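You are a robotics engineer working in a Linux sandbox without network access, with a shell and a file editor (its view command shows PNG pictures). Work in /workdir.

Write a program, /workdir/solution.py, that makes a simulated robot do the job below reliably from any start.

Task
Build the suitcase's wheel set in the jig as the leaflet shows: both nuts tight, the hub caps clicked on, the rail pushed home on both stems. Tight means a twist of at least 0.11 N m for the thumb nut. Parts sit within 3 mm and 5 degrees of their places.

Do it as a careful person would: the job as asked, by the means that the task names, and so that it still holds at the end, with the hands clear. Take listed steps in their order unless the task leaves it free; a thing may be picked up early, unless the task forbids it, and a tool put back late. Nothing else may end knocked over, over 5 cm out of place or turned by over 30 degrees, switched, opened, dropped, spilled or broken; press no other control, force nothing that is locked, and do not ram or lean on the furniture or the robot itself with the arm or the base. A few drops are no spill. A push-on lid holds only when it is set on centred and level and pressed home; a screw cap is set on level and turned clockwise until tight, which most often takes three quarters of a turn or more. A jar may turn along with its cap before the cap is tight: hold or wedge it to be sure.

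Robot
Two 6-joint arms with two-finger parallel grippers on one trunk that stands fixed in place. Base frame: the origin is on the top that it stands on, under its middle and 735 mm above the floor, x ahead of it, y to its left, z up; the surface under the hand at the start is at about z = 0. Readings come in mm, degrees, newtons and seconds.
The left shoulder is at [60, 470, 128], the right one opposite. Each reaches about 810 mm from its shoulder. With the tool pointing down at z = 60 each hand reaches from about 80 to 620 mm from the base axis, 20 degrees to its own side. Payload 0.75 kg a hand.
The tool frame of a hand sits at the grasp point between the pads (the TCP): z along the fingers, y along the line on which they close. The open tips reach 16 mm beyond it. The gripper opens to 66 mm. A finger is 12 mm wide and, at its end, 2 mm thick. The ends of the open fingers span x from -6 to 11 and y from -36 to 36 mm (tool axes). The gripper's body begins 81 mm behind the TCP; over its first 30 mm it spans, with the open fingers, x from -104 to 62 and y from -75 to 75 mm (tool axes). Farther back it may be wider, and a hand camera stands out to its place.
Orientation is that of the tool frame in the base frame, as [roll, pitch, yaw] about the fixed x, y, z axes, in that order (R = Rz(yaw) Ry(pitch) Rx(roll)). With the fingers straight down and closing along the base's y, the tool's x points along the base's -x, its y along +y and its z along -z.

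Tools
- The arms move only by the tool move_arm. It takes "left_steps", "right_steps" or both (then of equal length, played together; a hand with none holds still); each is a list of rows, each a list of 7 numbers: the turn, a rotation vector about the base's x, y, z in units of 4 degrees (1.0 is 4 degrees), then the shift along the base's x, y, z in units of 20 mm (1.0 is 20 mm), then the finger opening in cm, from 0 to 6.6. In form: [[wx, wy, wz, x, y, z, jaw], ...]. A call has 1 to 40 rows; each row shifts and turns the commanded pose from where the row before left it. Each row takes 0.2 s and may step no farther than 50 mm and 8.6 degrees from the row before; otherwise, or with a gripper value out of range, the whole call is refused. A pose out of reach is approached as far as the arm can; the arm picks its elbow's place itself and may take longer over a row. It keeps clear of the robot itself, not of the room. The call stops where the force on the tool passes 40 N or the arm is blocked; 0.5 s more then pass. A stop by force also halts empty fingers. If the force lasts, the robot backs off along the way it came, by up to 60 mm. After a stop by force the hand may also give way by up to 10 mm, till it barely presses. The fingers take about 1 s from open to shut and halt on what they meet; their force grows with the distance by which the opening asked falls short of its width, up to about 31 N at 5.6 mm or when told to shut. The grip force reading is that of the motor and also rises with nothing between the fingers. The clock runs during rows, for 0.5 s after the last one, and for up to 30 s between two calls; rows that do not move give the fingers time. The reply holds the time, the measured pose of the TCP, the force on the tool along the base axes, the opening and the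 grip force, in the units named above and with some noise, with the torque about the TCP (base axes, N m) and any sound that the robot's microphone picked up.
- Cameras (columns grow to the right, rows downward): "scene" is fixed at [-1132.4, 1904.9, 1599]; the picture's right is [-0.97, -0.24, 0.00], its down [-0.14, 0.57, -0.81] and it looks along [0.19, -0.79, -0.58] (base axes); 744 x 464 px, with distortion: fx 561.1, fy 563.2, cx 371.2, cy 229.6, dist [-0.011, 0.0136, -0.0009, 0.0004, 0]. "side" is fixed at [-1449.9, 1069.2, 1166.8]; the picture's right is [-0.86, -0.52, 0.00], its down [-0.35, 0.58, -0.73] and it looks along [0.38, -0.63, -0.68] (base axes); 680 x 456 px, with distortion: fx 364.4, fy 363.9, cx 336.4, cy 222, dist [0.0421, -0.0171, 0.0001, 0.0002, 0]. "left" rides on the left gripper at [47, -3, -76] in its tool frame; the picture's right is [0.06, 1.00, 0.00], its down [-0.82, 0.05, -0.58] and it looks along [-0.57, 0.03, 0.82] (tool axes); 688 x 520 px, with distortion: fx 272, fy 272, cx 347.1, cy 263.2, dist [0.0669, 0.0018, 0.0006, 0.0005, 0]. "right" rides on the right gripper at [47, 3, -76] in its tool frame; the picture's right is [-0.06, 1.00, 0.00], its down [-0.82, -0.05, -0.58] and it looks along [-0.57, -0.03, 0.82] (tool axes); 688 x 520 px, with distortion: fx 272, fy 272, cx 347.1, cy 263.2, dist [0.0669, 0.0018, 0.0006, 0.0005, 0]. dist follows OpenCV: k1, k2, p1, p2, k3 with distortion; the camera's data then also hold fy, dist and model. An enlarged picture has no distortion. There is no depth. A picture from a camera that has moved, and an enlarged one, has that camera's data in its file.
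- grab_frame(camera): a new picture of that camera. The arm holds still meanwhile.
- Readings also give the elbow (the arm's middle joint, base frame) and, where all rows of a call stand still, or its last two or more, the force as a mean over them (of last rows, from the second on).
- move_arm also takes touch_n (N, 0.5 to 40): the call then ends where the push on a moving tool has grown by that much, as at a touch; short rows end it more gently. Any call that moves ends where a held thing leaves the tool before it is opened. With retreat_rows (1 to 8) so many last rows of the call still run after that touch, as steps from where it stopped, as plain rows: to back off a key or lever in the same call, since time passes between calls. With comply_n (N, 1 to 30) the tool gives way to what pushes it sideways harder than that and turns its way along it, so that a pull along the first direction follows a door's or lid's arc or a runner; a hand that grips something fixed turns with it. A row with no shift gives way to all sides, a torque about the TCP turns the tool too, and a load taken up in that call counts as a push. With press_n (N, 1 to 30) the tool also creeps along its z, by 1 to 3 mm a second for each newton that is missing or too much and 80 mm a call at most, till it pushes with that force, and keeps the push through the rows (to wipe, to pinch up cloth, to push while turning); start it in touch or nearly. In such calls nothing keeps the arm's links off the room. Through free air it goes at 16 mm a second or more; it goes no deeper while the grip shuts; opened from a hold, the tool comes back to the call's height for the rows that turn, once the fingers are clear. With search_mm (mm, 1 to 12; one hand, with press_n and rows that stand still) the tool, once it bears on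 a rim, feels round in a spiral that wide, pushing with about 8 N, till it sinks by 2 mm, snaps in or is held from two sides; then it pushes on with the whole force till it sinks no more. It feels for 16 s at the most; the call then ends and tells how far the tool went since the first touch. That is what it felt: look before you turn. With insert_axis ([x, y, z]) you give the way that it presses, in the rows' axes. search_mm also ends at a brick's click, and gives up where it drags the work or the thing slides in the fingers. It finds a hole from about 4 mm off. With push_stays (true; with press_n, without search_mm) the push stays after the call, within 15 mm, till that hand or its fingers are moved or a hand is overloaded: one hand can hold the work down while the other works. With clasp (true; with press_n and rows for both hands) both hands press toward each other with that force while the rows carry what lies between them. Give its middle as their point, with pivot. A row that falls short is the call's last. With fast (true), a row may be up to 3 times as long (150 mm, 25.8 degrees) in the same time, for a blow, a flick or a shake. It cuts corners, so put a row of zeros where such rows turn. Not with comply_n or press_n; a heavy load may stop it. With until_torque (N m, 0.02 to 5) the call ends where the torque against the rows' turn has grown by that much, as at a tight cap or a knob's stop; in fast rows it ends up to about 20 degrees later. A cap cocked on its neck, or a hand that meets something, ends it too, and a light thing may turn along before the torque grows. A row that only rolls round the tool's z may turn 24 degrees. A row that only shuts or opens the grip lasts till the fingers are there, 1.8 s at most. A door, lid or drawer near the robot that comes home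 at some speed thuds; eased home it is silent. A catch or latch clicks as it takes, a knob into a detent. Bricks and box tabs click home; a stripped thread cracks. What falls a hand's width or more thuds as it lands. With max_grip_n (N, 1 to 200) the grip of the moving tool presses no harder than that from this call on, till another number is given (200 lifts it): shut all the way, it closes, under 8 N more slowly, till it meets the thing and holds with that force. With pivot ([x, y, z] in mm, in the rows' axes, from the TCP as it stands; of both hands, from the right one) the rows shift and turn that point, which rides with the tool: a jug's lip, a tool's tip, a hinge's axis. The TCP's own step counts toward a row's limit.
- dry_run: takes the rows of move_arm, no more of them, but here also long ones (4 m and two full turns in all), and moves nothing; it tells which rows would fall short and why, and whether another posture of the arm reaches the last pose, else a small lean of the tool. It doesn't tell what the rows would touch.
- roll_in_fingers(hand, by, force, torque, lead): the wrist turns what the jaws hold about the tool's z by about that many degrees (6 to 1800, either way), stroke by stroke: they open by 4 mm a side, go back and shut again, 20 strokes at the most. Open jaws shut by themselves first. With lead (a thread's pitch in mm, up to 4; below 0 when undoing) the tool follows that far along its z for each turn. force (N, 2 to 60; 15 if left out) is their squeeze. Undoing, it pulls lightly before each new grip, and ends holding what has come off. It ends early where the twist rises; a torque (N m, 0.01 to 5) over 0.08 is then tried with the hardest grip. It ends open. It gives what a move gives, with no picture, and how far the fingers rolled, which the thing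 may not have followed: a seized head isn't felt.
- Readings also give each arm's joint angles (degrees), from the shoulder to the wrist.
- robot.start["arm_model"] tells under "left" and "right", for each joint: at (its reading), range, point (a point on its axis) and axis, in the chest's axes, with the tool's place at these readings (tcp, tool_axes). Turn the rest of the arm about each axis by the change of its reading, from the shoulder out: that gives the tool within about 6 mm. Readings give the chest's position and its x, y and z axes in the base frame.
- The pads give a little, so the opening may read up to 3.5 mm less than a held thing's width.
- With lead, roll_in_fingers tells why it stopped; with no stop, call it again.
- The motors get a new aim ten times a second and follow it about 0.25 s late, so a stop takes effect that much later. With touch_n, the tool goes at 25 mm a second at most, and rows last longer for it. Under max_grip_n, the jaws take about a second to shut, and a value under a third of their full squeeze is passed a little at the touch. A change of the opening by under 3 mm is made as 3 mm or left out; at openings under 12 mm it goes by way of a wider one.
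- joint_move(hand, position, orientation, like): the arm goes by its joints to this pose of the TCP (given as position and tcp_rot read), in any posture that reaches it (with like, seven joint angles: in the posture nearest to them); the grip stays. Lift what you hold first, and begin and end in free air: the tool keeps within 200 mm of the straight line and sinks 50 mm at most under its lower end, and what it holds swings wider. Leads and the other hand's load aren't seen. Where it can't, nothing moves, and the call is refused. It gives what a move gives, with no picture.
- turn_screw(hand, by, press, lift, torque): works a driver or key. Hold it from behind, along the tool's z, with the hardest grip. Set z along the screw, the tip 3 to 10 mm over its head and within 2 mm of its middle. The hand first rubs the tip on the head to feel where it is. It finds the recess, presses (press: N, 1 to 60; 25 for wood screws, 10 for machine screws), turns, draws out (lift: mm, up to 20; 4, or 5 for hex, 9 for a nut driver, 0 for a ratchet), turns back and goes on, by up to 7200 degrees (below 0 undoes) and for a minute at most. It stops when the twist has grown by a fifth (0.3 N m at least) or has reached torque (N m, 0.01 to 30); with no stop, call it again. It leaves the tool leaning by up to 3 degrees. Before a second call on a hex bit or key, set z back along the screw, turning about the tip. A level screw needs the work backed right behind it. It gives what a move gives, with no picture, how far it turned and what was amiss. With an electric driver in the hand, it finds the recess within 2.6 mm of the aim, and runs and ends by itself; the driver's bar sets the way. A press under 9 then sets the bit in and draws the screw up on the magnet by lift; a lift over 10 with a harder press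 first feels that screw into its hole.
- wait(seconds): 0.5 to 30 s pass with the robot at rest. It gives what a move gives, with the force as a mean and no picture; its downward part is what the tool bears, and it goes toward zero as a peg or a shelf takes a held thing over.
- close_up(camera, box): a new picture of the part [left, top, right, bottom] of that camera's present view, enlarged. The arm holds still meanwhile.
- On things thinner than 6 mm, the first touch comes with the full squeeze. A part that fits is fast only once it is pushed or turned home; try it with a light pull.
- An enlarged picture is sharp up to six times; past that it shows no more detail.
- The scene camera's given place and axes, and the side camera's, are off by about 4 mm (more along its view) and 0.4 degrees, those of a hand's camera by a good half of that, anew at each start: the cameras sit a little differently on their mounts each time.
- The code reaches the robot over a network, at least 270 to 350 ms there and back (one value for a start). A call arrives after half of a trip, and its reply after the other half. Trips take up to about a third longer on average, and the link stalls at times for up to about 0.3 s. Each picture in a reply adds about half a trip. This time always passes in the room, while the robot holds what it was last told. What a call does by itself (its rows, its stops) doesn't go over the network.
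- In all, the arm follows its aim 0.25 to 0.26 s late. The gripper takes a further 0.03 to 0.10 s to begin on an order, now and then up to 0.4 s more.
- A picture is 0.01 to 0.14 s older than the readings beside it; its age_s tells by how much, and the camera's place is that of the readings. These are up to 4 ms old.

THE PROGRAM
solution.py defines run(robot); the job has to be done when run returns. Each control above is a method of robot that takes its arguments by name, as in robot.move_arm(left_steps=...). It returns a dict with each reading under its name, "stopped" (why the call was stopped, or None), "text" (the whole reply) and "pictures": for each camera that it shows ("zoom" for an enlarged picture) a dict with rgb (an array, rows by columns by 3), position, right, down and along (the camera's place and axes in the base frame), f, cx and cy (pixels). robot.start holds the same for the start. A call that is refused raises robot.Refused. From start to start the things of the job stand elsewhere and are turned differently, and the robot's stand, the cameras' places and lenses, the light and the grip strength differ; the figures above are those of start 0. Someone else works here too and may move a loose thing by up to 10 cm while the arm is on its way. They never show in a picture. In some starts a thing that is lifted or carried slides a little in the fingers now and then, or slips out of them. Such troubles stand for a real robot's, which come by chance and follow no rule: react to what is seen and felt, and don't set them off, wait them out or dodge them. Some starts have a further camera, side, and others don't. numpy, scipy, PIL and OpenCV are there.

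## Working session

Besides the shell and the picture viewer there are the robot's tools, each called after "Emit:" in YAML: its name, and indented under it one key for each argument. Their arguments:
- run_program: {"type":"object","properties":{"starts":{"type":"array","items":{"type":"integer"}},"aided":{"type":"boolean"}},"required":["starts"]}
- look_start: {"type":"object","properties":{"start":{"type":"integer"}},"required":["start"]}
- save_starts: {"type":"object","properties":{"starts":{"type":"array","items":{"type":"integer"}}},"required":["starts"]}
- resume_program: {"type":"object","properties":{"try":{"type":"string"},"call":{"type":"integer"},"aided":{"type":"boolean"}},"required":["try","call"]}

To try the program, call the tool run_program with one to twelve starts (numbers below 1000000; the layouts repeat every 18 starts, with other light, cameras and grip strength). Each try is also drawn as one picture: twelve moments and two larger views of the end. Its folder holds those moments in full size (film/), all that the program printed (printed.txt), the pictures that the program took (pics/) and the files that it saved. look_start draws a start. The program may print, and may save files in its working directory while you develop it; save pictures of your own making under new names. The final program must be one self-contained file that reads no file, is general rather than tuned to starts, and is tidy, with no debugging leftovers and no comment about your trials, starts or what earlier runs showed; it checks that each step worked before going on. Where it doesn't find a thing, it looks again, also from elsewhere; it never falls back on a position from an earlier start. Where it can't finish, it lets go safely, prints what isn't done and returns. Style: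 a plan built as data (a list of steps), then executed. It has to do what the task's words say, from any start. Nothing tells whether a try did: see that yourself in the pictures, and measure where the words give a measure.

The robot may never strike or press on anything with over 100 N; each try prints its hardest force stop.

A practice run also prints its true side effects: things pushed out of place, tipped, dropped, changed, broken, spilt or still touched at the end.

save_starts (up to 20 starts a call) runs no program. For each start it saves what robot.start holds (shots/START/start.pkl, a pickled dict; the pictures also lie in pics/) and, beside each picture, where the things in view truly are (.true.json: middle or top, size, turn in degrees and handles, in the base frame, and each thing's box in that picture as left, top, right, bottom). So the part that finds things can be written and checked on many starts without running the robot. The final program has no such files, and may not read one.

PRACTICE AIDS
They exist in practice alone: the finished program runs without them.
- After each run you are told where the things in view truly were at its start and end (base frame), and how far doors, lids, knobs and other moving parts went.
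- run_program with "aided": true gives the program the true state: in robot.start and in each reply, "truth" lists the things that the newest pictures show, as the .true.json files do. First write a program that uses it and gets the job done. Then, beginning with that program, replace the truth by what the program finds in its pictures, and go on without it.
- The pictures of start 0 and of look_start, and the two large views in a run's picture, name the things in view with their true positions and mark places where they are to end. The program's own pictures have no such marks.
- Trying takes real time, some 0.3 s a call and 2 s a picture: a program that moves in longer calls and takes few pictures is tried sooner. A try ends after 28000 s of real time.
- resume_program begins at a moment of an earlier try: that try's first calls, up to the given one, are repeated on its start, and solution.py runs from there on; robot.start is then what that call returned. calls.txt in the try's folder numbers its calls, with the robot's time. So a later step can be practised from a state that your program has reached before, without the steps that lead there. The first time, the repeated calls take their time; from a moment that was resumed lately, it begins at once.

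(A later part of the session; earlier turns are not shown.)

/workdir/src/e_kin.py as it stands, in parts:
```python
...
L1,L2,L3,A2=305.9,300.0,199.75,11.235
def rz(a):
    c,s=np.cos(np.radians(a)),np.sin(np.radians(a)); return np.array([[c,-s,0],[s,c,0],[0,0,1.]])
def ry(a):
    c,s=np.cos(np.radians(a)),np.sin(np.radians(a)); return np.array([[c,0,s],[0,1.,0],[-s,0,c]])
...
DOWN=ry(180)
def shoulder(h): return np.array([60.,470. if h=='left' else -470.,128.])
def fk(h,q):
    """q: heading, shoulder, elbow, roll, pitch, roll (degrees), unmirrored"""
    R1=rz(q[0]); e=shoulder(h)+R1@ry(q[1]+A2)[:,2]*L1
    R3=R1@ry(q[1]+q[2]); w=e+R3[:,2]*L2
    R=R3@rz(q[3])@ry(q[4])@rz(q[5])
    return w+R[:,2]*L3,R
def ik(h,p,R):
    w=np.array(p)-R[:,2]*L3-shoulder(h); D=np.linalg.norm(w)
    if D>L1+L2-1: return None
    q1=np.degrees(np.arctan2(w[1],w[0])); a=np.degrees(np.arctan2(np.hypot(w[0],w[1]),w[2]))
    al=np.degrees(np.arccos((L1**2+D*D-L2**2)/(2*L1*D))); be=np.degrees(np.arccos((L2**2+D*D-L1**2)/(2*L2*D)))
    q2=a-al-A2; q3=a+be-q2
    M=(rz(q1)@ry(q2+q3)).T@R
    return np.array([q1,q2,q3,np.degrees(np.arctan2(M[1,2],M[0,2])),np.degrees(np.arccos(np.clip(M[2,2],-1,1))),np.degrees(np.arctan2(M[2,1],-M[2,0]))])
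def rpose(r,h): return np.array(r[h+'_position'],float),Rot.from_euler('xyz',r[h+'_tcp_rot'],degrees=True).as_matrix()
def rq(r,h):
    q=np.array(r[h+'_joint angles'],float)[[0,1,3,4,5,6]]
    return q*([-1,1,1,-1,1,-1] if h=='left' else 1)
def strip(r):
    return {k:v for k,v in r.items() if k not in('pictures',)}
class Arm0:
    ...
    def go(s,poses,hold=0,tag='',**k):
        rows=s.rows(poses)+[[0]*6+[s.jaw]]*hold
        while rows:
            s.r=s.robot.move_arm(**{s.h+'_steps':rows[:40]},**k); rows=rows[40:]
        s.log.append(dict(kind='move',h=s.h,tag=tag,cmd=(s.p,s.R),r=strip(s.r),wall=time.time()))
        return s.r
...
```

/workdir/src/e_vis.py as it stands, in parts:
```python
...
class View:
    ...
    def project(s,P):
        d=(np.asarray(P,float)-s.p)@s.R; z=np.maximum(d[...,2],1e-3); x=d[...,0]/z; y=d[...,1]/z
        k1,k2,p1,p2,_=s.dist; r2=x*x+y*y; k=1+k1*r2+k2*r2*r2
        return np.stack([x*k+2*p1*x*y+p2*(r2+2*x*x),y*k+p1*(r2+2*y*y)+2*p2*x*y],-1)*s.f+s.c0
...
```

View /workdir/v/a.png

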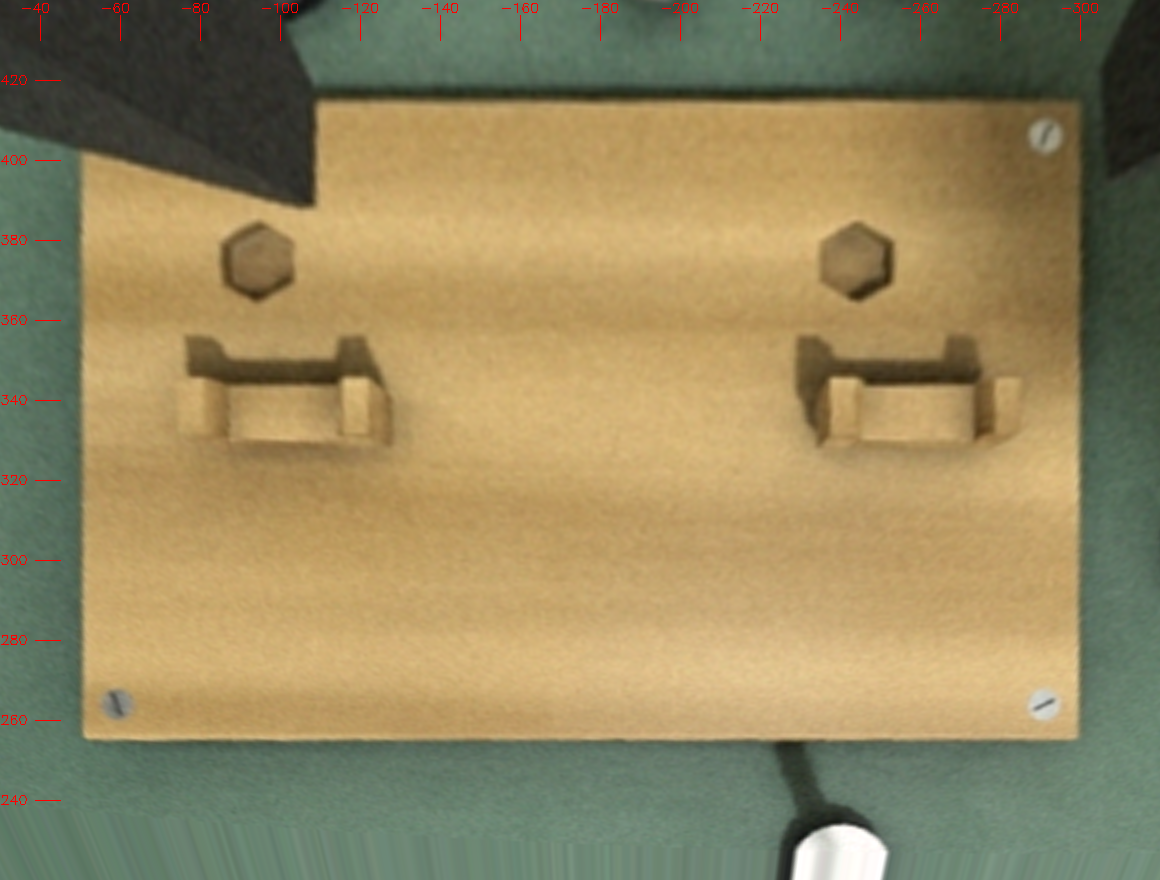

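```bash
cd /workdir; python3 cal2.py runs/007_start0 142 | grep -E "screw|round 2|offs"; for s in 1 9; do python3 cal1.py runs/007_start$s >/dev/null; python3 cal2.py runs/007_start$s 142 | grep -E "screw|round 2|offs|mount"; done
cat > cal3.py <<'EOF'
import sys; exec(open('src/e_kin.py').read())
from scipy.optimize import least_squares
B=pickle.load(open(sys.argv[1]+'/ba.pkl','rb'))
pm,Rmm=B['pm'],B['Rmm']
for i,(p,R) in enumerate(B['cam'][:13]):
    Rt=R@Rmm.T; qt=ik('right',p-Rt@pm,Rt)
    print(B['tags'][i].ljust(5),B['cnt'][i],'true-read',qt-B['Q'][i],'read-cmd',B['Q'][i]-B['cmd'][i])
EOF
python3 cal3.py runs/007_start0;python3 cal3.py runs/007_start9
```

```text
offsets [-1.43  0.02 -1.37  2.04  3.54 -3.14] 0.6732806719950588
[('screw', [406.0, -292.0, 18.0]), ('screw', [264.0, -292.0, 18.0]), ('screw', [405.0, -57.0, 18.0]), ('screw', [263.0, -57.0, 18.0])]
round 2 347 median px 0.038 4 7.0
screw [ 405.82 -291.11   18.6 ] [-0.36  0.68  0.6 ] 43 4.04
screw [ 263.91 -291.06   18.  ] [-0.26  1.27  0.  ] 34 3.95
screw [405.99 -59.18  17.73] [ 0.7  -2.24 -0.27] 24 3.89
screw [263.89 -59.27  18.09] [ 0.6  -1.8   0.09] 32 3.86
mount [ 47.72   3.02 -74.58] [0.31 0.66 0.21] [0.05 0.05 0.04]
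offsets [-1.14 -1.1   0.28  3.55 -0.21 -2.86] 0.8146607598970235
[('screw', [406.0, -292.0, 18.0]), ('screw', [264.0, -291.0, 18.0]), ('screw', [407.0, -62.0, 18.0]), ('screw', [265.0, -61.0, 18.0])]
round 2 289 median px 0.034 3 6.0
screw [ 406.11 -291.2    18.31] [-0.27  0.39  0.31] 32 3.94
screw [ 263.81 -291.08   17.92] [-0.57  0.06 -0.08] 35 3.92
screw [406.37 -58.96  17.63] [-0.74  2.93 -0.37] 15 3.82
screw [263.93 -58.82  18.  ] [-1.17  2.63 -0.  ] 31 3.85
mount [ 46.08   3.08 -74.57] [0.31 0.54 0.24] [0.05 0.03 0.04]
offsets [-0.71 -0.02  0.44  2.58 -0.56 -0.55] 0.6813420171398974
[('screw', [407.0, -340.0, 18.0]), ('screw', [265.0, -340.0, 18.0]), ('screw', [407.0, -108.0, 18.0]), ('screw', [265.0, -108.0, 18.0])]
round 2 289 median px 0.026 2 6.0
screw [ 405.85 -341.08   18.29] [-0.76 -0.7   0.29] 24 4.08
screw [ 263.86 -341.07   18.03] [-0.75 -0.71  0.03] 32 3.92
screw [ 405.98 -109.18   17.69] [-0.66 -0.94 -0.31] 37 3.81
screw [ 263.91 -109.     17.93] [-0.73 -0.78 -0.07] 35 3.89
first 6 true-read [-1.55  0.77 -2.41  2.24  4.35 -3.17] read-cmd [-0.11 -0.34  0.74 -0.12 -0.43  0.09]
j01   6 true-read [-1.62  0.83 -2.55  2.3   4.44 -3.27] read-cmd [ 0.08 -0.3   1.02 -0.14 -0.8   0.18]
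j0-1  6 true-read [-1.59  0.78 -2.46  2.26  4.35 -3.24] read-cmd [ 0.29 -0.31  1.01 -0.26 -0.54  0.03]
j11   6 true-read [-1.51  0.81 -2.52  2.2   4.39 -3.15] read-cmd [ 0.18 -0.69  0.94 -0.1  -0.46  0.19]
j1-1  6 true-read [-1.63  0.81 -2.49  2.35  4.38 -3.24] read-cmd [ 0.06  1.13  0.75 -0.16 -0.24  0.08]
j21   6 true-read [-1.51  0.97 -2.71  2.22  4.53 -3.12] read-cmd [ 0.08  0.91  0.48 -0.2  -0.23  0.11]
j2-1  6 true-read [-1.62  0.82 -2.54  2.31  4.42 -3.23] read-cmd [ 0.09  0.79  1.08 -0.21 -0.21  0.13]
j31   6 true-read [-1.64  0.86 -2.59  2.29  4.45 -3.29] read-cmd [ 0.09  0.71  0.7  -0.38 -0.18  0.13]
j3-1  6 true-read [-1.63  0.86 -2.52  2.3   4.38 -3.28] read-cmd [ 0.04  0.66  0.47 -0.17  0.2   0.03]
j41   6 true-read [-1.59  0.85 -2.59  2.26  4.42 -3.24] read-cmd [ 0.04  0.54  0.64 -0.22 -0.43  0.02]
j4-1  6 true-read [-1.59  0.84 -2.53  2.27  4.4  -3.22] read-cmd [ 0.06  0.53  0.55 -0.3  -0.11  0.05]
j51   6 true-read [-1.58  0.83 -2.57  2.26  4.46 -3.19] read-cmd [ 0.08  0.49  0.65 -0.15 -0.5   0.07]
j5-1  6 true-read [-1.6   0.81 -2.52  2.27  4.43 -3.23] read-cmd [ 0.07  0.45  0.65 -0.15 -0.34  0.05]
first 6 true-read [-0.94 -0.92  1.54  2.63 -1.25 -1.  ] read-cmd [-0.02 -0.48  0.38 -0.18 -0.15  0.05]
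j01   6 true-read [-0.94 -0.95  1.56  2.7  -1.25 -1.01] read-cmd [ 0.04 -0.28  0.05 -0.45  0.12  0.16]
j0-1  6 true-read [-0.92 -0.87  1.45  2.66 -1.21 -0.98] read-cmd [ 0.38 -0.3   0.12 -0.35 -0.2   0.22]
j11   6 true-read [-0.94 -0.91  1.49  2.67 -1.2  -0.97] read-cmd [ 0.3  -0.29 -0.02 -0.38  0.11  0.14]
j1-1  6 true-read [-0.93 -0.94  1.57  2.65 -1.27 -0.97] read-cmd [ 0.26  1.28  0.01 -0.42 -0.03  0.11]
j21   6 true-read [-0.93 -0.9   1.44  2.63 -1.16 -0.99] read-cmd [ 0.31  0.96 -0.22 -0.55 -0.08  0.2 ]
j2-1  6 true-read [-0.97 -0.85  1.43  2.71 -1.15 -1.01] read-cmd [ 0.28  0.89  0.42 -0.52  0.02  0.16]
j31   6 true-read [-1.   -0.91  1.5   2.7  -1.2  -1.05] read-cmd [ 0.34  0.84  0.29 -0.76 -0.07  0.37]
j3-1  6 true-read [-0.9  -0.9   1.5   2.61 -1.21 -0.95] read-cmd [ 0.35  0.79  0.03 -0.4   0.03  0.37]
j41   6 true-read [-0.92 -0.96  1.59  2.65 -1.29 -0.95] read-cmd [ 0.35  0.75  0.   -0.58 -0.39  0.34]
j4-1  6 true-read [-0.98 -0.96  1.6   2.69 -1.27 -1.05] read-cmd [ 0.42  0.69 -0.18 -0.51  0.59  0.46]
j51   6 true-read [-0.91 -0.91  1.53  2.64 -1.27 -0.94] read-cmd [ 0.41  0.65 -0.2  -0.51  0.3   0.05]
j5-1  6 true-read [-0.91 -0.89  1.49  2.65 -1.21 -0.98] read-cmd [ 0.32  0.6  -0.11 -0.45  0.08  0.5 ]
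```

```bash
cd /workdir; cat > cal4.py <<'EOF'
import sys; exec(open('src/e_kin.py').read()); exec(open('src/e_vis.py').read())
np.set_printoptions(precision=3)
for run in ('runs/007_start0','runs/007_start1','runs/007_start9'):
    B=pickle.load(open(run+'/ba.pkl','rb'))
    L=[e for e in pickle.load(open(run+'/log.pkl','rb')) if e['kind']=='pic']; V=[View(e['pic']) for e in L]
    TP=[rpose(e['r'],'right') for e in L]; Qr=np.array([rq(e['r'],'right') for e in L])
    F=[fk('right',q) for q in Qr]
    dp=np.array([t[0]-f[0] for t,f in zip(TP,F)]); dl=np.array([f[1].T@(t[0]-f[0]) for t,f in zip(TP,F)])
    print(run,'tcp-fk(q) base',dp.mean(0),dp.std(0),'tool',dl.mean(0),dl.std(0))
    dr=np.array([Rot.from_matrix(f[1].T@t[1]).as_rotvec(degrees=True) for t,f in zip(TP,F)]); print('   rot',dr.mean(0),dr.std(0))
    # camera = tcp + R*a + b
    A=np.vstack([np.hstack([t[1],np.eye(3)]) for t in TP]); y=np.concatenate([v.p0-t[0] for v,t in zip(V,TP)])
    x=np.linalg.lstsq(A,y,rcond=None)[0]; print('   cam: tool off',x[:3],'base off',x[3:],'res',(A@x-y).reshape(-1,3).std(0))
    e=(A@x-y).reshape(-1,3); print(e[:13].std(0))
EOF
python3 cal4.py
```

```text
runs/007_start0 tcp-fk(q) base [-0.002 -0.061 -0.004] [0.202 0.24  0.301] tool [-0.032 -0.042 -0.007] [0.205 0.226 0.311]
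   rot [ 0.008 -0.039  0.054] [0.057 0.051 0.052]
   cam: tool off [ 47.049   2.785 -75.616] base off [-0.885 -0.179 -0.972] res [0.176 0.19  0.152]
[0.228 0.242 0.172]
runs/007_start1 tcp-fk(q) base [ 0.064  0.027 -0.018] [0.186 0.191 0.258] tool [-0.028  0.01   0.016] [0.21  0.189 0.249]
   rot [-0.011 -0.046  0.036] [0.048 0.057 0.059]
   cam: tool off [ 46.974   2.836 -75.776] base off [-1.041  0.309 -1.176] res [0.128 0.141 0.144]
[0.146 0.112 0.167]
runs/007_start9 tcp-fk(q) base [ 0.017 -0.025 -0.024] [0.206 0.186 0.301] tool [-0.044 -0.015  0.024] [0.196 0.198 0.298]
   rot [ 0.006 -0.035  0.049] [0.055 0.049 0.051]
   cam: tool off [ 47.008   2.775 -75.821] base off [ 1.047  0.242 -1.317] res [0.164 0.18  0.17 ]
[0.175 0.145 0.145]
```

```bash
cd /workdir; python3 - <<'EOF'
import json,glob,numpy as np
np.set_printoptions(precision=4,suppress=True,linewidth=200)
for f in sorted(glob.glob('runs/004_start0/pics/*zoom.json')):
    d=json.load(open(f)); print(d['position'],d['along'],d['right'])
EOF
cat > cal5.py <<'EOF'
import sys; exec(open('src/e_kin.py').read()); exec(open('src/e_vis.py').read())
np.set_printoptions(precision=3)
PM=np.array([47.,2.8,-75.8])
def grav(q):
    a2=np.radians(q[1]+A2); a3=np.radians(q[1]+q[2]); p,R=fk('right',q*[0,1,1,1,1,1]); R3=ry(q[1]+q[2]); R4=R3@rz(q[3])
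    m=R@np.array([0.,0,1]); t=np.cross(m,[0,0,-1]); c=np.cross(R[:,0],[0,0,-1])
    return np.sin(a2),np.sin(a3),t[1],t@R3[:,2],t@R4[:,1],c@R4[:,1],c@R[:,2]
for run in ('runs/007_start0','runs/007_start1','runs/007_start9'):
    B=pickle.load(open(run+'/ba.pkl','rb'))
    L=[e for e in pickle.load(open(run+'/log.pkl','rb')) if e['kind']=='pic']; V=[View(e['pic']) for e in L]
    TP=[rpose(e['r'],'right') for e in L]
    def r0(x):
        Rb=Rot.from_rotvec(x[:3],degrees=True).as_matrix(); Rm=Rot.from_rotvec(x[3:],degrees=True).as_matrix()@B['Rmm']
        return np.concatenate([Rot.from_matrix((Rb@t[1]@Rm).T@v.R0).as_rotvec(degrees=True) for t,v in zip(TP,V)])
    s=least_squares(r0,np.zeros(6)); Rb=Rot.from_rotvec(s.x[:3],degrees=True).as_matrix(); Rm=Rot.from_rotvec(s.x[3:],degrees=True).as_matrix()@B['Rmm']
    print(run,'base rot',s.x[:3],'res',r0(s.x).std().round(3),'Rm',Rot.from_matrix(Rm).as_euler('xyz',degrees=True))
    RT=[Rb.T@v.R0@Rm.T for v in V]; off=np.mean([v.p0-R@PM-t[0] for v,R,t in zip(V,RT,TP)],0)
    Q=np.array([ik('right',v.p0-off-R@PM,R) for v,R in zip(V,RT)]); G=np.array([grav(q) for q in Q])
    obs=B['obs']; I=np.array([o[0] for o in obs]); J=np.array([o[1] for o in obs]); UV=np.array([o[2] for o in obs]); P0=np.array([p for k,p in B['LM']])
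    pw=np.array([[.02,.02,.5] if k=='screw' else [.3,.3,.5] for k,_ in B['LM']])
    names=['o1','o2','o3','o4','o5','o6','mx','my','mz','rx','ry','rz','c2u','c2f','c3f','c3t','c4','c5','c2t','c5x','c6x','g1','g2','g3','g4','g5','g6']
    def fit(use,show=True):
        idx=[names.index(n) for n in use]
        def res(z):
            x=np.zeros(len(names)); x[idx]=z[:len(idx)]; P=P0+z[len(idx):].reshape(-1,3); out=np.zeros((len(obs),2))
            Rc=Rot.from_rotvec(x[9:12],degrees=True).as_matrix()@Rm
            for i,(q,g) in enumerate(zip(Q,G)):
                qq=q+x[:6]+[0,x[12]*g[0]+x[13]*g[1]+x[18]*g[2],x[14]*g[1]+x[15]*g[2],x[16]*g[3],x[17]*g[4]+x[19]*g[5],x[20]*g[6]]+x[21:27]*(q-Q.mean(0))/57.3
                p,R=fk('right',qq); V[i].p=p+R@(PM+x[6:9]); V[i].R=R@Rc; m=I==i
                out[m]=V[i].project(P[J[m]])-UV[m]
            return np.concatenate([out.ravel(),((P-P0)*pw).ravel(),z[:len(idx)]*0.01])
        s=least_squares(res,np.zeros(len(idx)+P0.size),loss='soft_l1',f_scale=0.2); r=res(s.x)[:2*len(obs)]
        sd=np.sqrt(np.diag(np.linalg.inv(s.jac.T@s.jac)))*0.15
        print('  med',np.median(abs(r)).round(3),'p90',np.percentile(abs(r),90).round(3),' '.join(f'{n}={v:.2f}({e:.2f})' for n,v,e in zip(use,s.x,sd)) if show else '')
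    fit(names[:6],0); fit(names[:12]); fit(names[:18]); fit(names)
EOF
time python3 cal5.py
```

```text
[382.7, -204.2, 325.7] [0.9736, -0.0268, -0.2268] [0.0376, 0.9983, 0.0434]
[382.7, -204.2, 325.5] [0.9735, -0.0268, -0.227] [0.0375, 0.9983, 0.0431]
[382.7, -204.1, 325.4] [0.9735, -0.0267, -0.2272] [0.0374, 0.9984, 0.0429]
[382.7, -204.1, 325.3] [0.9735, -0.0266, -0.2273] [0.0373, 0.9984, 0.0427]
[383.0, -204.0, 325.0] [0.9734, -0.0268, -0.2274] [0.0373, 0.9984, 0.0424]
[383.0, -203.2, 324.1] [0.9748, -0.0297, -0.2211] [0.0401, 0.9983, 0.0428]
[383.0, -203.2, 324.0] [0.9748, -0.0296, -0.2212] [0.04, 0.9983, 0.0424]
[383.0, -203.2, 323.8] [0.9747, -0.0296, -0.2215] [0.0399, 0.9983, 0.0421]
runs/007_start0 base rot [-0.128  0.005  0.052] res 0.037 Rm [-35.102   0.013  93.436]
  med 0.403 p90 1.753 
  med 0.144 p90 0.386 o1=-1.29(0.04) o2=0.08(0.03) o3=-0.64(0.02) o4=1.96(0.01) o5=3.45(0.02) o6=-1.12(9.05) mx=2.85(0.50) my=0.36(7.87) mz=-4.70(0.09) rx=-0.13(0.01) ry=-0.03(0.02) rz=-1.21(9.05)
  med 0.139 p90 0.407 o1=-1.28(0.04) o2=3.06(0.52) o3=-1.89(0.29) o4=1.97(0.01) o5=3.48(0.02) o6=-1.13(9.04) mx=2.93(0.48) my=0.20(7.88) mz=-4.86(0.19) rx=-0.16(0.01) ry=-0.04(0.02) rz=-1.21(9.04) c2u=-0.09(0.03) c2f=-2.88(0.52) c3f=1.17(0.29) c3t=-0.02(0.04) c4=-0.01(0.03) c5=-0.03(0.04)
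  med 0.135 p90 0.359 o1=-1.30(0.04) o2=1.46(0.57) o3=-1.66(0.32) o4=1.95(0.01) o5=3.54(0.04) o6=-1.15(9.03) mx=3.10(0.50) my=0.29(7.90) mz=-4.96(0.23) rx=-0.14(0.02) ry=-0.06(0.02) rz=-1.17(9.03) c2u=1.75(0.28) c2f=-1.78(0.55) c3f=0.79(0.32) c3t=-0.07(0.11) c4=-0.48(0.27) c5=0.09(0.07) c2t=0.02(0.09) c5x=-0.02(0.01) c6x=0.10(0.04) g1=0.09(0.03) g2=-1.57(0.27) g3=0.22(0.04) g4=-0.38(0.27) g5=0.14(0.04) g6=-0.03(0.01)
runs/007_start1 base rot [-0.034 -0.015  0.05 ] res 0.046 Rm [-35.097  -0.004  93.446]
  med 0.309 p90 1.439 
  med 0.107 p90 0.31 o1=-0.49(0.04) o2=0.05(0.03) o3=-0.50(0.02) o4=2.96(0.01) o5=-0.61(0.02) o6=-1.30(9.09) mx=2.10(0.46) my=0.08(7.79) mz=-2.31(0.08) rx=-0.05(0.01) ry=0.09(0.01) rz=-1.28(9.09)
  med 0.114 p90 0.32 o1=-0.54(0.04) o2=1.07(0.48) o3=-0.85(0.29) o4=2.97(0.01) o5=-0.61(0.02) o6=-1.28(9.09) mx=2.01(0.47) my=0.14(7.78) mz=-2.06(0.21) rx=-0.03(0.02) ry=0.10(0.01) rz=-1.30(9.09) c2u=0.11(0.03) c2f=-1.13(0.48) c3f=0.44(0.29) c3t=0.11(0.04) c4=0.08(0.03) c5=-0.09(0.04)
  med 0.123 p90 0.311 o1=-0.65(0.03) o2=0.81(0.55) o3=-0.32(0.31) o4=2.89(0.02) o5=-0.64(0.03) o6=-1.29(9.09) mx=2.08(0.48) my=0.15(7.79) mz=-1.94(0.25) rx=-0.05(0.02) ry=0.09(0.02) rz=-1.29(9.09) c2u=-0.29(0.29) c2f=-0.94(0.52) c3f=0.22(0.30) c3t=0.13(0.10) c4=-0.85(0.25) c5=-0.19(0.07) c2t=-0.10(0.08) c5x=0.04(0.01) c6x=0.15(0.04) g1=0.07(0.03) g2=0.25(0.27) g3=-0.23(0.04) g4=-0.93(0.25) g5=-0.18(0.04) g6=0.03(0.01)
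runs/007_start9 base rot [ 0.021 -0.003 -0.094] res 0.042 Rm [-35.114  -0.007  93.417]
  med 0.385 p90 1.604 
  med 0.104 p90 0.28 o1=-0.70(0.07) o2=0.04(0.03) o3=-0.08(0.02) o4=2.85(0.01) o5=-0.71(0.02) o6=-0.89(9.26) mx=-1.59(0.25) my=-1.35(7.34) mz=3.30(0.08) rx=0.23(0.01) ry=0.09(0.02) rz=0.13(9.26)
  med 0.103 p90 0.282 o1=-0.74(0.06) o2=0.68(0.51) o3=-0.42(0.28) o4=2.85(0.01) o5=-0.72(0.02) o6=-0.86(9.26) mx=-1.64(0.27) my=-1.19(7.33) mz=3.22(0.17) rx=0.26(0.02) ry=0.08(0.02) rz=0.11(9.26) c2u=0.13(0.03) c2f=-0.72(0.50) c3f=0.45(0.28) c3t=0.07(0.03) c4=0.02(0.03) c5=-0.09(0.03)
  med 0.097 p90 0.281 o1=-0.79(0.03) o2=1.13(0.51) o3=-0.18(0.27) o4=2.83(0.01) o5=-0.72(0.03) o6=-0.89(9.28) mx=-1.86(0.28) my=-1.23(7.31) mz=3.24(0.20) rx=0.24(0.02) ry=0.13(0.03) rz=0.12(9.28) c2u=-1.30(0.31) c2f=-0.89(0.50) c3f=0.42(0.27) c3t=-0.25(0.10) c4=-0.01(0.25) c5=-0.04(0.07) c2t=0.25(0.09) c5x=0.03(0.01) c6x=0.03(0.04) g1=0.05(0.03) g2=1.28(0.30) g3=-0.19(0.04) g4=-0.10(0.24) g5=-0.24(0.03) g6=0.02(0.01)
real	1m14.907s
user	1m42.474s
sys	0m1.172s
```

```bash
cd /workdir; cat > cal6.py <<'EOF'
import sys; exec(open('src/e_kin.py').read()); exec(open('src/e_vis.py').read())
np.set_printoptions(precision=3)
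PM=np.array([47.,2.8,-75.8]); RM=Rot.from_euler('xyz',[-35.1,0,93.44],degrees=True).as_matrix()
def RZ(a): return Rot.from_euler('z',a,degrees=True).as_matrix()
def RY(a): return Rot.from_euler('y',a,degrees=True).as_matrix()
for run in ('runs/007_start0','runs/007_start1','runs/007_start9'):
    B=pickle.load(open(run+'/ba.pkl','rb'))
    L=[e for e in pickle.load(open(run+'/log.pkl','rb')) if e['kind']=='pic']; V=[View(e['pic']) for e in L]
    TP=[rpose(e['r'],'right') for e in L]
    Rb=Rot.from_matrix([v.R0@(t[1]@RM).T for t,v in zip(TP,V)]).mean().as_matrix()
    RT=[Rb.T@v.R0@RM.T for v in V]; off=np.mean([v.p0-R@PM-t[0] for v,R,t in zip(V,RT,TP)],0)
    Q=np.array([ik('right',v.p0-off-R@PM,R) for v,R in zip(V,RT)])
    print(run,'off',off,Rot.from_matrix(Rb).as_rotvec(degrees=True))
    obs=B['obs']; I=np.array([o[0] for o in obs]); J=np.array([o[1] for o in obs]); UV=np.array([o[2] for o in obs]); P0=np.array([p for k,p in B['LM']])
    pw=np.array([[.02,.02,.5] if k=='screw' else [.3,.3,.5] for k,_ in B['LM']])
    names=['o1','o2','o3','o4','o5','o6','mx','my','mz','rx','ry','bx','by','bz','l1','l2','tx','ty','f','c2','c3']
    v=V[0]; v.p=np.zeros(3); v.R=np.eye(3)
    def fit(use,show=True):
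        idx=[names.index(n) for n in use]
        def res(z):
            x=np.zeros(len(names)); x[idx]=z[:len(idx)]; P=P0+z[len(idx):].reshape(-1,3)
            q=Q+x[:6]; s2=np.sin(np.radians(q[:,1]+A2)); s3=np.sin(np.radians(q[:,1]+q[:,2]))
            q[:,1]+=x[19]*(s2+0.5*s3-1); q[:,2]+=x[20]*(s3-1)
            R1=Rot.from_rotvec([x[16],x[17],0],degrees=True).as_matrix()@RZ(q[:,0]); R3=R1@RY(q[:,1]+q[:,2]); R=R3@RZ(q[:,3])@RY(q[:,4])@RZ(q[:,5])
            p=shoulder('right')+x[11:14]+(R1@RY(q[:,1]+A2))[:,:,2]*(L1+x[14])+R3[:,:,2]*(L2+x[15])+R@(PM+x[6:9]+[0,0,L3])
            Rc=R@Rot.from_rotvec([x[9],x[10],0],degrees=True).as_matrix()@RM
            d=np.einsum('ni,nij->nj',P[J]-p[I],Rc[I]); v.f=272+x[18]
            return np.concatenate([(v.project(d)-UV).ravel(),((P-P0)*pw).ravel(),z[:len(idx)]*0.01])
        s=least_squares(res,np.zeros(len(idx)+P0.size),loss='soft_l1',f_scale=0.2); r=res(s.x)[:2*len(obs)]
        sd=np.sqrt(np.diag(np.linalg.inv(s.jac.T@s.jac)))*0.15
        print('  med',np.median(abs(r)).round(3),'p90',np.percentile(abs(r),90).round(3),' '.join(f'{n}={v:.2f}({e:.2f})' for n,v,e in zip(use,s.x,sd)) if show else '')
        return r.reshape(-1,2)
    fit(names[:11]); fit(names[:14]); r=fit(names)
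    print('   per-view mean rms',np.sqrt(np.mean([np.mean(r[I==i],0)**2 for i in range(len(V))])).round(3))
EOF
time python3 cal6.py; python3 - <<'EOF'
import pickle,cv2,numpy as np
rows=[]
for s in (0,1,9,15):
    row=[]
    for h in('right','left'):
        im=pickle.load(open(f'/workdir/shots/{s}/start.pkl','rb'))['pictures'][h]['rgb']
        c=(im[180:260,215:475,::-1]/255.)**0.6*255
        row.append(cv2.resize(c.astype(np.uint8),None,fx=2.7,fy=2.7,interpolation=cv2.INTER_CUBIC))
    rows.append(np.hstack(row))
cv2.imwrite('/workdir/v/a.png',np.vstack(rows))
EOF
```

```text
runs/007_start0 off [-0.931 -0.193 -1.148] [-0.117  0.003  0.055]
  med 0.143 p90 0.386 o1=-1.29(0.04) o2=0.08(0.03) o3=-0.64(0.02) o4=1.97(0.01) o5=3.45(0.02) o6=-2.34(0.01) mx=2.78(0.08) my=1.39(0.08) mz=-4.69(0.09) rx=-0.14(0.01) ry=-0.03(0.01)
  med 0.145 p90 0.382 o1=-0.65(0.04) o2=-0.06(0.04) o3=-0.64(0.02) o4=1.97(0.01) o5=3.51(0.02) o6=-2.34(0.01) mx=2.91(0.08) my=1.21(0.08) mz=-4.73(0.09) rx=-0.17(0.01) ry=-0.05(0.01) bx=7.82(0.32) by=-1.74(0.34) bz=-1.73(0.29)
  med 0.133 p90 0.349 o1=-0.61(0.04) o2=-0.26(0.06) o3=-0.42(0.04) o4=1.97(0.01) o5=3.57(0.02) o6=-2.32(0.01) mx=3.09(0.13) my=1.15(0.08) mz=-5.00(0.17) rx=-0.18(0.01) ry=-0.08(0.01) bx=9.10(0.43) by=-1.76(0.40) bz=-0.81(0.40) l1=-0.58(0.26) l2=1.12(0.29) tx=0.11(0.05) ty=0.37(0.07) f=0.22(0.15) c2=0.15(0.03) c3=0.47(0.18)
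   per-view mean rms 0.174
runs/007_start1 off [-1.016  0.337 -1.201] [-0.038 -0.012  0.045]
  med 0.108 p90 0.31 o1=-0.49(0.04) o2=0.05(0.03) o3=-0.50(0.02) o4=2.96(0.01) o5=-0.61(0.02) o6=-2.58(0.01) mx=2.02(0.08) my=1.19(0.08) mz=-2.31(0.08) rx=-0.05(0.01) ry=0.09(0.01)
  med 0.108 p90 0.304 o1=-0.87(0.04) o2=-0.05(0.04) o3=-0.50(0.02) o4=2.97(0.01) o5=-0.62(0.02) o6=-2.57(0.01) mx=1.97(0.08) my=1.16(0.08) mz=-2.34(0.08) rx=-0.05(0.01) ry=0.11(0.01) bx=-5.02(0.34) by=-3.02(0.28) bz=-0.56(0.29)
  med 0.104 p90 0.3 o1=-0.86(0.04) o2=-0.06(0.06) o3=-0.47(0.04) o4=2.96(0.01) o5=-0.62(0.02) o6=-2.57(0.01) mx=2.03(0.12) my=1.19(0.08) mz=-2.28(0.17) rx=-0.04(0.01) ry=0.10(0.01) bx=-4.40(0.45) by=-3.67(0.38) bz=-0.11(0.34) l1=0.12(0.25) l2=0.35(0.29) tx=0.19(0.04) ty=0.28(0.06) f=0.05(0.14) c2=0.02(0.02) c3=-0.23(0.17)
   per-view mean rms 0.138
runs/007_start9 off [ 1.037  0.223 -1.289] [ 0.014 -0.013 -0.071]
  med 0.103 p90 0.28 o1=-0.69(0.07) o2=0.05(0.03) o3=-0.08(0.02) o4=2.84(0.01) o5=-0.70(0.02) o6=-0.78(0.01) mx=-1.62(0.08) my=-1.48(0.07) mz=3.28(0.08) rx=0.22(0.01) ry=0.10(0.01)
  med 0.101 p90 0.259 o1=-0.83(0.04) o2=0.12(0.04) o3=-0.07(0.02) o4=2.84(0.01) o5=-0.75(0.02) o6=-0.77(0.01) mx=-1.74(0.07) my=-1.38(0.08) mz=3.33(0.08) rx=0.24(0.01) ry=0.11(0.01) bx=-2.52(0.28) by=-2.68(0.27) bz=0.89(0.22)
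  med 0.102 p90 0.271 o1=-0.82(0.04) o2=0.24(0.05) o3=-0.07(0.04) o4=2.83(0.01) o5=-0.74(0.02) o6=-0.77(0.01) mx=-1.62(0.11) my=-1.36(0.08) mz=3.12(0.15) rx=0.24(0.01) ry=0.11(0.01) bx=-3.23(0.38) by=-3.01(0.34) bz=-0.55(0.40) l1=-0.10(0.23) l2=0.40(0.27) tx=0.15(0.04) ty=-0.31(0.07) f=0.24(0.13) c2=0.01(0.02) c3=-0.07(0.16)
   per-view mean rms 0.127
real	0m6.152s
user	0m8.702s
sys	0m1.078s
```

View /workdir/v/a.png

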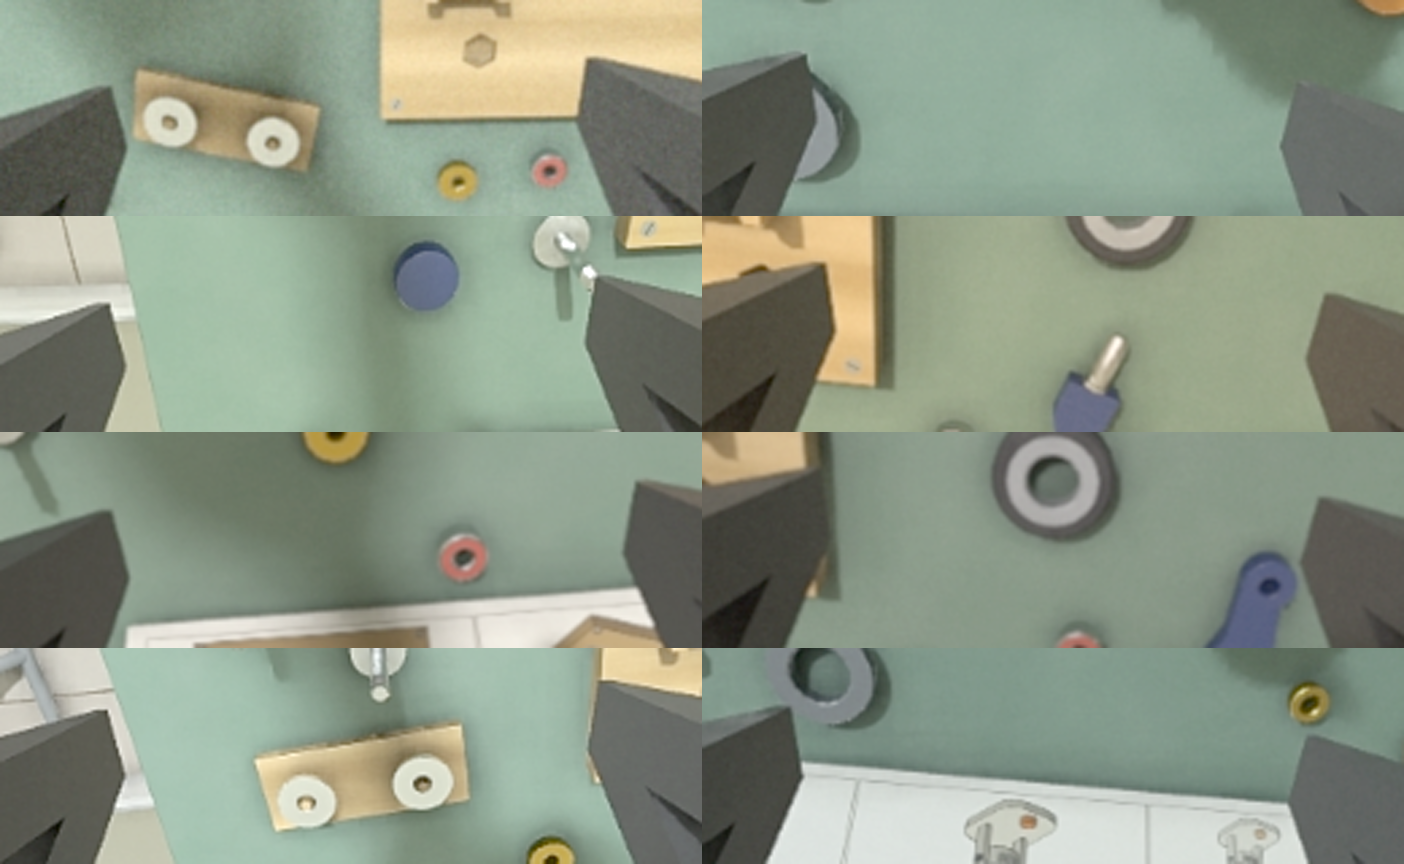

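```bash
cd /workdir; cat > src/x2.py <<'EOF'
def run(robot):
    log=[]; rng=np.random.default_rng(2)
    try:
      for h in ('right','left'):
        a=Arm0(robot,h,log); sg=1 if h=='left' else -1
        def jm(p,R,tag='jm'):
            a.r=robot.joint_move(hand=h,position=list(map(float,p)),orientation=Rot.from_matrix(R).as_euler('xyz',degrees=True).tolist()); a.p,a.R=np.array(p,float),R
            log.append(dict(kind='move',h=h,tag=tag,cmd=(a.p,a.R),r=strip(a.r),wall=time.time()))
        if h=='left': a.go([(np.array([*a.p[:2],330.]),a.R)])
        jm([300,sg*200,330 if h=='left' else 250],DOWN)
        for p,t in (([300,200,180],0),([380,100,100],0),([250,330 if h=='right' else 180,120],0),([400,30,130],20),([220,20,100],0),([370,250 if h=='right' else 130,130],0)):
            p=np.array(p,float)*[1,sg,1]; az=np.degrees(np.arctan2(*(p-shoulder(h))[1::-1]))
            R=rz(az)@ry(-t)@rz(-az*0.5)@DOWN
            q0=ik(h,p,R); a.go([fk(h,q0)],1,tag='far'); q=q0.copy()
            for s in (1,-1,1,-1):
                sgn=rng.choice([-1,1],6) if s>0 else -sgn
                qn=q0+sgn*np.array([1.5,2,2,2,2,2])
                a.go([fk(h,q+(qn-q)*k/4) for k in range(1,5)],2,tag='mv'); q=qn
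            a.go([],5,tag='hold')
        a.go([(np.array([250,sg*300,330.]),DOWN)])
    finally:
        pickle.dump(log,open('log.pkl','wb'))
EOF
cat src/e_kin.py src/x2.py > solution.py
```

```text
(no output)
```

Emit:
run_program:
  starts: [0,9]

```text
start 0: the program ran to its end; ended at 157 s after 77 calls; force stops 0; side effects: none; picture: runs/008_start0/film.png
truly, at the start (base frame, mm): wheel axle middle [218.0, -242.0, 31.0], turned -92.0 degrees; wheel bearing middle [515.0, 189.0, 7.0], turned -99.0 degrees; suitcase wheel middle [609.0, 58.0, 6.0], turned 13.0 degrees; wheel bearing middle [273.0, 148.0, 7.0], turned -6.0 degrees; suitcase wheel middle [147.0, -38.0, 6.0], turned -86.0 degrees; castor leg middle [363.0, 32.0, 7.0], turned -95.0 degrees; wheel washer middle [428.0, -366.0, 20.0], turned -103.0 degrees; wheel axle middle [541.0, -476.0, 31.0], turned 143.0 degrees; wheel bearing middle [455.0, -194.0, 7.0], turned 115.0 degrees; suitcase wheel middle [227.0, 38.0, 6.0], turned 140.0 degrees; suitcase wheel middle [467.0, -89.0, 6.0], turned -60.0 degrees; castor leg middle [127.0, 65.0, 7.0], turned 6.0 degrees; wheel washer middle [414.0, -426.0, 20.0], turned -103.0 degrees; castor rail middle [110.0, -256.0, 22.0], turned 77.0 degrees; thumb nut middle [302.0, -342.0, 5.0], turned 116.0 degrees; hub cap middle [467.0, -493.0, 6.0], turned 48.0 degrees
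truly, at the end (base frame, mm): wheel axle middle [218.0, -242.0, 31.0], turned -92.0 degrees; wheel bearing middle [515.0, 189.0, 7.0], turned -99.0 degrees; suitcase wheel middle [609.0, 58.0, 6.0], turned 13.0 degrees; wheel bearing middle [273.0, 148.0, 7.0], turned -6.0 degrees; suitcase wheel middle [147.0, -38.0, 6.0], turned -86.0 degrees; castor leg middle [363.0, 32.0, 7.0], turned -95.0 degrees; wheel washer middle [428.0, -366.0, 20.0], turned -103.0 degrees; wheel axle middle [541.0, -476.0, 31.0], turned 143.0 degrees; wheel bearing middle [455.0, -194.0, 7.0], turned 115.0 degrees; suitcase wheel middle [227.0, 38.0, 6.0], turned 140.0 degrees; suitcase wheel middle [467.0, -89.0, 6.0], turned -60.0 degrees; castor leg middle [127.0, 65.0, 7.0], turned 6.0 degrees; wheel washer middle [414.0, -426.0, 20.0], turned -103.0 degrees; castor rail middle [110.0, -256.0, 22.0], turned 77.0 degrees; thumb nut middle [302.0, -342.0, 5.0], turned 116.0 degrees; hub cap middle [467.0, -493.0, 6.0], turned 48.0 degrees

start 9: the program ran to its end; ended at 154 s after 77 calls; force stops 0; side effects: none; picture: runs/008_start9/film.png
truly, at the start (base frame, mm): wheel axle middle [483.0, -127.0, 31.0], turned 74.0 degrees; wheel bearing middle [511.0, -281.0, 7.0], turned -80.0 degrees; suitcase wheel middle [350.0, 0.0, 6.0], turned -104.0 degrees; wheel bearing middle [431.0, 22.0, 7.0], turned 177.0 degrees; suitcase wheel middle [249.0, 104.0, 6.0], turned 85.0 degrees; castor leg middle [417.0, 94.0, 7.0], turned 68.0 degrees; wheel washer middle [310.0, -458.0, 20.0], turned -104.0 degrees; wheel axle middle [436.0, -462.0, 31.0], turned 93.0 degrees; wheel bearing middle [279.0, -60.0, 7.0], turned -110.0 degrees; suitcase wheel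 middle [53.0, -188.0, 6.0], turned -160.0 degrees; wheel bearing middle [466.0, -62.0, 7.0], turned 19.0 degrees; suitcase wheel middle [185.0, -39.0, 6.0], turned 76.0 degrees; castor leg middle [547.0, 88.0, 7.0], turned -60.0 degrees; wheel washer middle [295.0, -518.0, 20.0], turned -104.0 degrees; castor rail middle [145.0, -314.0, 22.0], turned 147.0 degrees; thumb nut middle [377.0, -521.0, 5.0], turned 78.0 degrees
truly, at the end (base frame, mm): wheel axle middle [483.0, -127.0, 31.0], turned 74.0 degrees; wheel bearing middle [511.0, -281.0, 7.0], turned -80.0 degrees; suitcase wheel middle [350.0, 0.0, 6.0], turned -104.0 degrees; wheel bearing middle [431.0, 22.0, 7.0], turned 177.0 degrees; suitcase wheel middle [249.0, 104.0, 6.0], turned 85.0 degrees; castor leg middle [417.0, 94.0, 7.0], turned 68.0 degrees; wheel washer middle [310.0, -458.0, 20.0], turned -104.0 degrees; wheel axle middle [436.0, -462.0, 31.0], turned 93.0 degrees; wheel bearing middle [279.0, -60.0, 7.0], turned -110.0 degrees; suitcase wheel middle [53.0, -188.0, 6.0], turned -160.0 degrees; wheel bearing middle [466.0, -62.0, 7.0], turned 19.0 degrees; suitcase wheel middle [185.0, -39.0, 6.0], turned 76.0 degrees; castor leg middle [547.0, 88.0, 7.0], turned -60.0 degrees; wheel washer middle [295.0, -518.0, 20.0], turned -104.0 degrees; castor rail middle [145.0, -314.0, 22.0], turned 147.0 degrees; thumb nut middle [377.0, -521.0, 5.0], turned 78.0 degrees
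```

```bash
cd /workdir; cat > fr1.py <<'EOF'
import sys; exec(open('src/e_kin.py').read())
def jac(h,q):
    R1=rz(q[0]); S=shoulder(h); e=S+R1@ry(q[1]+A2)[:,2]*L1; R3=R1@ry(q[1]+q[2]); w=e+R3[:,2]*L2; R4=R3@rz(q[3]); R=R4@ry(q[4]); p=w+R[:,2]*L3
    ax=[np.array([0,0,1.]),R1[:,1],R1[:,1],R3[:,2],R4[:,1],R[:,2]]; pt=[S,S,e,w,w,w]
    return np.array([np.concatenate([np.cross(a,p-o)/1000,a]) for a,o in zip(ax,pt)]).T
for run in sys.argv[1:]:
  LL=pickle.load(open(run+'/log.pkl','rb'))
  for h in ('right','left'):
    L=[e for e in LL if e['h']==h]; rows=[]; prev=None
    for e in L:
        q=ik(h,*rpose(e['r'],h)); qc=ik(h,*e['cmd']); r=e['r']
        tau=jac(h,q).T@np.concatenate([r.get(h+'_mean force',r[h+'_contact_force']),r[h+'_wrist_torque']])
        if e['tag']=='mv': rows.append((q,qc-q,np.sign(q-prev),tau))
        if e['tag']=='hold' and h=='right': print('   creep',q-prev)
        if e['tag']=='jm': print('jm',qc-q,tau,r['t'])
        prev=q
    Q,E,S,T=map(np.array,zip(*rows)); print(run,h)
    s2=np.sin(np.radians(Q[:,1]+A2)); s3=np.sin(np.radians(Q[:,1]+Q[:,2])); st=np.sin(np.radians(Q[:,1]+Q[:,2]+Q[:,4]))
    for j in range(6):
        g={1:s2,2:st,4:st}.get(j,0*s2)
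        A=np.column_stack([np.ones(len(Q)),g,S[:,j],S[:,j]*g]); x=np.linalg.lstsq(A,E[:,j],rcond=None)[0]
        A2_=np.column_stack([np.ones(len(Q)),g,E[:,j]]); y=np.linalg.lstsq(A2_,T[:,j],rcond=None)[0]
        print('  j',j+1,'e=b0,bg,f0,fg',x,'rms',(A@x-E[:,j]).std().round(3),'| tau=c0,cg,k',y,'kp',(-y[2]*57.3).round(1),'rms',(A2_@y-T[:,j]).std().round(3))
EOF
python3 fr1.py runs/008_start0 runs/008_start9
```

```text
jm [ 0.25  0.07  0.18 -0.07 -0.32  0.24] [-0.1  -1.38 -1.27 -0.05  0.03 -0.01] 1.3
   creep [ 0.08  0.02  0.09 -0.1  -0.08 -0.  ]
   creep [ 0.03  0.02 -0.06 -0.04  0.18  0.03]
   creep [ 0.06  0.05 -0.2  -0.06 -0.05  0.09]
   creep [-0.05 -0.02 -0.2   0.04 -0.   -0.1 ]
   creep [-0.05 -0.09 -0.01  0.02 -0.04 -0.05]
   creep [ 0.   -0.02 -0.13  0.06  0.03 -0.02]
runs/008_start0 right
  j 1 e=b0,bg,f0,fg [0.   0.   0.11 0.  ] rms 0.13 | tau=c0,cg,k [-0.04  0.   -0.28] kp 16.1 rms 0.144
  j 2 e=b0,bg,f0,fg [-0.63 -1.39  0.67  0.44] rms 0.508 | tau=c0,cg,k [-0.39 -0.54 -0.82] kp 47.1 rms 0.976
  j 3 e=b0,bg,f0,fg [-0.43 -0.58  0.37 -0.69] rms 0.213 | tau=c0,cg,k [-1.49  0.41 -3.72] kp 212.9 rms 1.188
  j 4 e=b0,bg,f0,fg [0.05 0.   0.08 0.  ] rms 0.143 | tau=c0,cg,k [-0.01  0.   -0.2 ] kp 11.2 rms 0.087
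  j 5 e=b0,bg,f0,fg [ 0.01 -0.33  0.17 -0.15] rms 0.162 | tau=c0,cg,k [-0.09  1.72 -1.82] kp 104.4 rms 1.093
  j 6 e=b0,bg,f0,fg [-0.02  0.    0.2   0.  ] rms 0.206 | tau=c0,cg,k [ 0.    0.   -0.04] kp 2.5 rms 0.022
jm [-0.4   0.06 -0.95  0.03  0.33 -0.39] [0.18 0.73 2.5  0.12 1.41 0.03] 81.3
runs/008_start0 left
  j 1 e=b0,bg,f0,fg [0.01 0.   0.13 0.  ] rms 0.099 | tau=c0,cg,k [-0.02  0.   -0.71] kp 40.7 rms 0.128
  j 2 e=b0,bg,f0,fg [-0.91 -0.53  0.98 -0.07] rms 0.393 | tau=c0,cg,k [-0.58 -0.24 -0.78] kp 44.8 rms 0.886
  j 3 e=b0,bg,f0,fg [-0.32  0.28  0.31 -0.79] rms 0.277 | tau=c0,cg,k [-0.9   2.1  -2.76] kp 158.2 rms 1.456
  j 4 e=b0,bg,f0,fg [-0.04  0.    0.15  0.  ] rms 0.119 | tau=c0,cg,k [-0.02  0.   -0.37] kp 21.1 rms 0.087
  j 5 e=b0,bg,f0,fg [-0.06 -0.45  0.17  0.43] rms 0.227 | tau=c0,cg,k [-0.27 -0.06 -1.71] kp 98.2 rms 1.059
  j 6 e=b0,bg,f0,fg [0.08 0.   0.14 0.  ] rms 0.162 | tau=c0,cg,k [ 0.    0.   -0.06] kp 3.4 rms 0.025
jm [ 0.3  -1.87 -0.65  0.03  0.39  0.32] [ 0.08  1.23  0.57  0.   -0.52 -0.03] 1.4
   creep [ 0.01  0.03  0.06  0.03 -0.   -0.1 ]
   creep [ 0.02 -0.09  0.13  0.   -0.04  0.02]
   creep [-0.02  0.07 -0.17 -0.03  0.01 -0.01]
   creep [-0.01 -0.09 -0.02 -0.03 -0.11  0.07]
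   creep [-0.02 -0.09 -0.02  0.04 -0.03 -0.05]
   creep [-0.02 -0.04 -0.1   0.09  0.02 -0.06]
runs/008_start9 right
  j 1 e=b0,bg,f0,fg [4.68 0.   0.51 0.  ] rms 6.813 | tau=c0,cg,k [-0.07  0.    0.  ] kp -0.2 rms 0.153
  j 2 e=b0,bg,f0,fg [-1.66 -5.15  0.65  1.21] rms 5.165 | tau=c0,cg,k [ 0.23  0.02 -0.07] kp 3.8 rms 1.21
  j 3 e=b0,bg,f0,fg [ 0.58 31.96  0.95 -6.98] rms 8.251 | tau=c0,cg,k [-0.22  3.36 -0.  ] kp 0.0 rms 2.064
  j 4 e=b0,bg,f0,fg [1.22 0.   0.28 0.  ] rms 2.215 | tau=c0,cg,k [-0.04  0.    0.01] kp -0.4 rms 0.092
  j 5 e=b0,bg,f0,fg [ 0.77 15.88  0.39  5.73] rms 3.603 | tau=c0,cg,k [-0.16  3.14 -0.1 ] kp 5.5 rms 1.248
  j 6 e=b0,bg,f0,fg [1.41 0.   0.52 0.  ] rms 2.33 | tau=c0,cg,k [ 0.  0. -0.] kp 0.2 rms 0.029Traceback (most recent call last):
  File "/workdir/fr1.py", line 12, in <module>
    tau=jac(h,q).T@np.concatenate([r.get(h+'_mean force',r[h+'_contact_force']),r[h+'_wrist_torque']])
        ~~~^^^^^
  File "/workdir/fr1.py", line 3, in jac
    R1=rz(q[0]); S=shoulder(h); e=S+R1@ry(q[1]+A2)[:,2]*L1; R3=R1@ry(q[1]+q[2]); w=e+R3[:,2]*L2; R4=R3@rz(q[3]); R=R4@ry(q[4]); p=w+R[:,2]*L3
          ~^^^
TypeError: 'NoneType' object is not subscriptable
```

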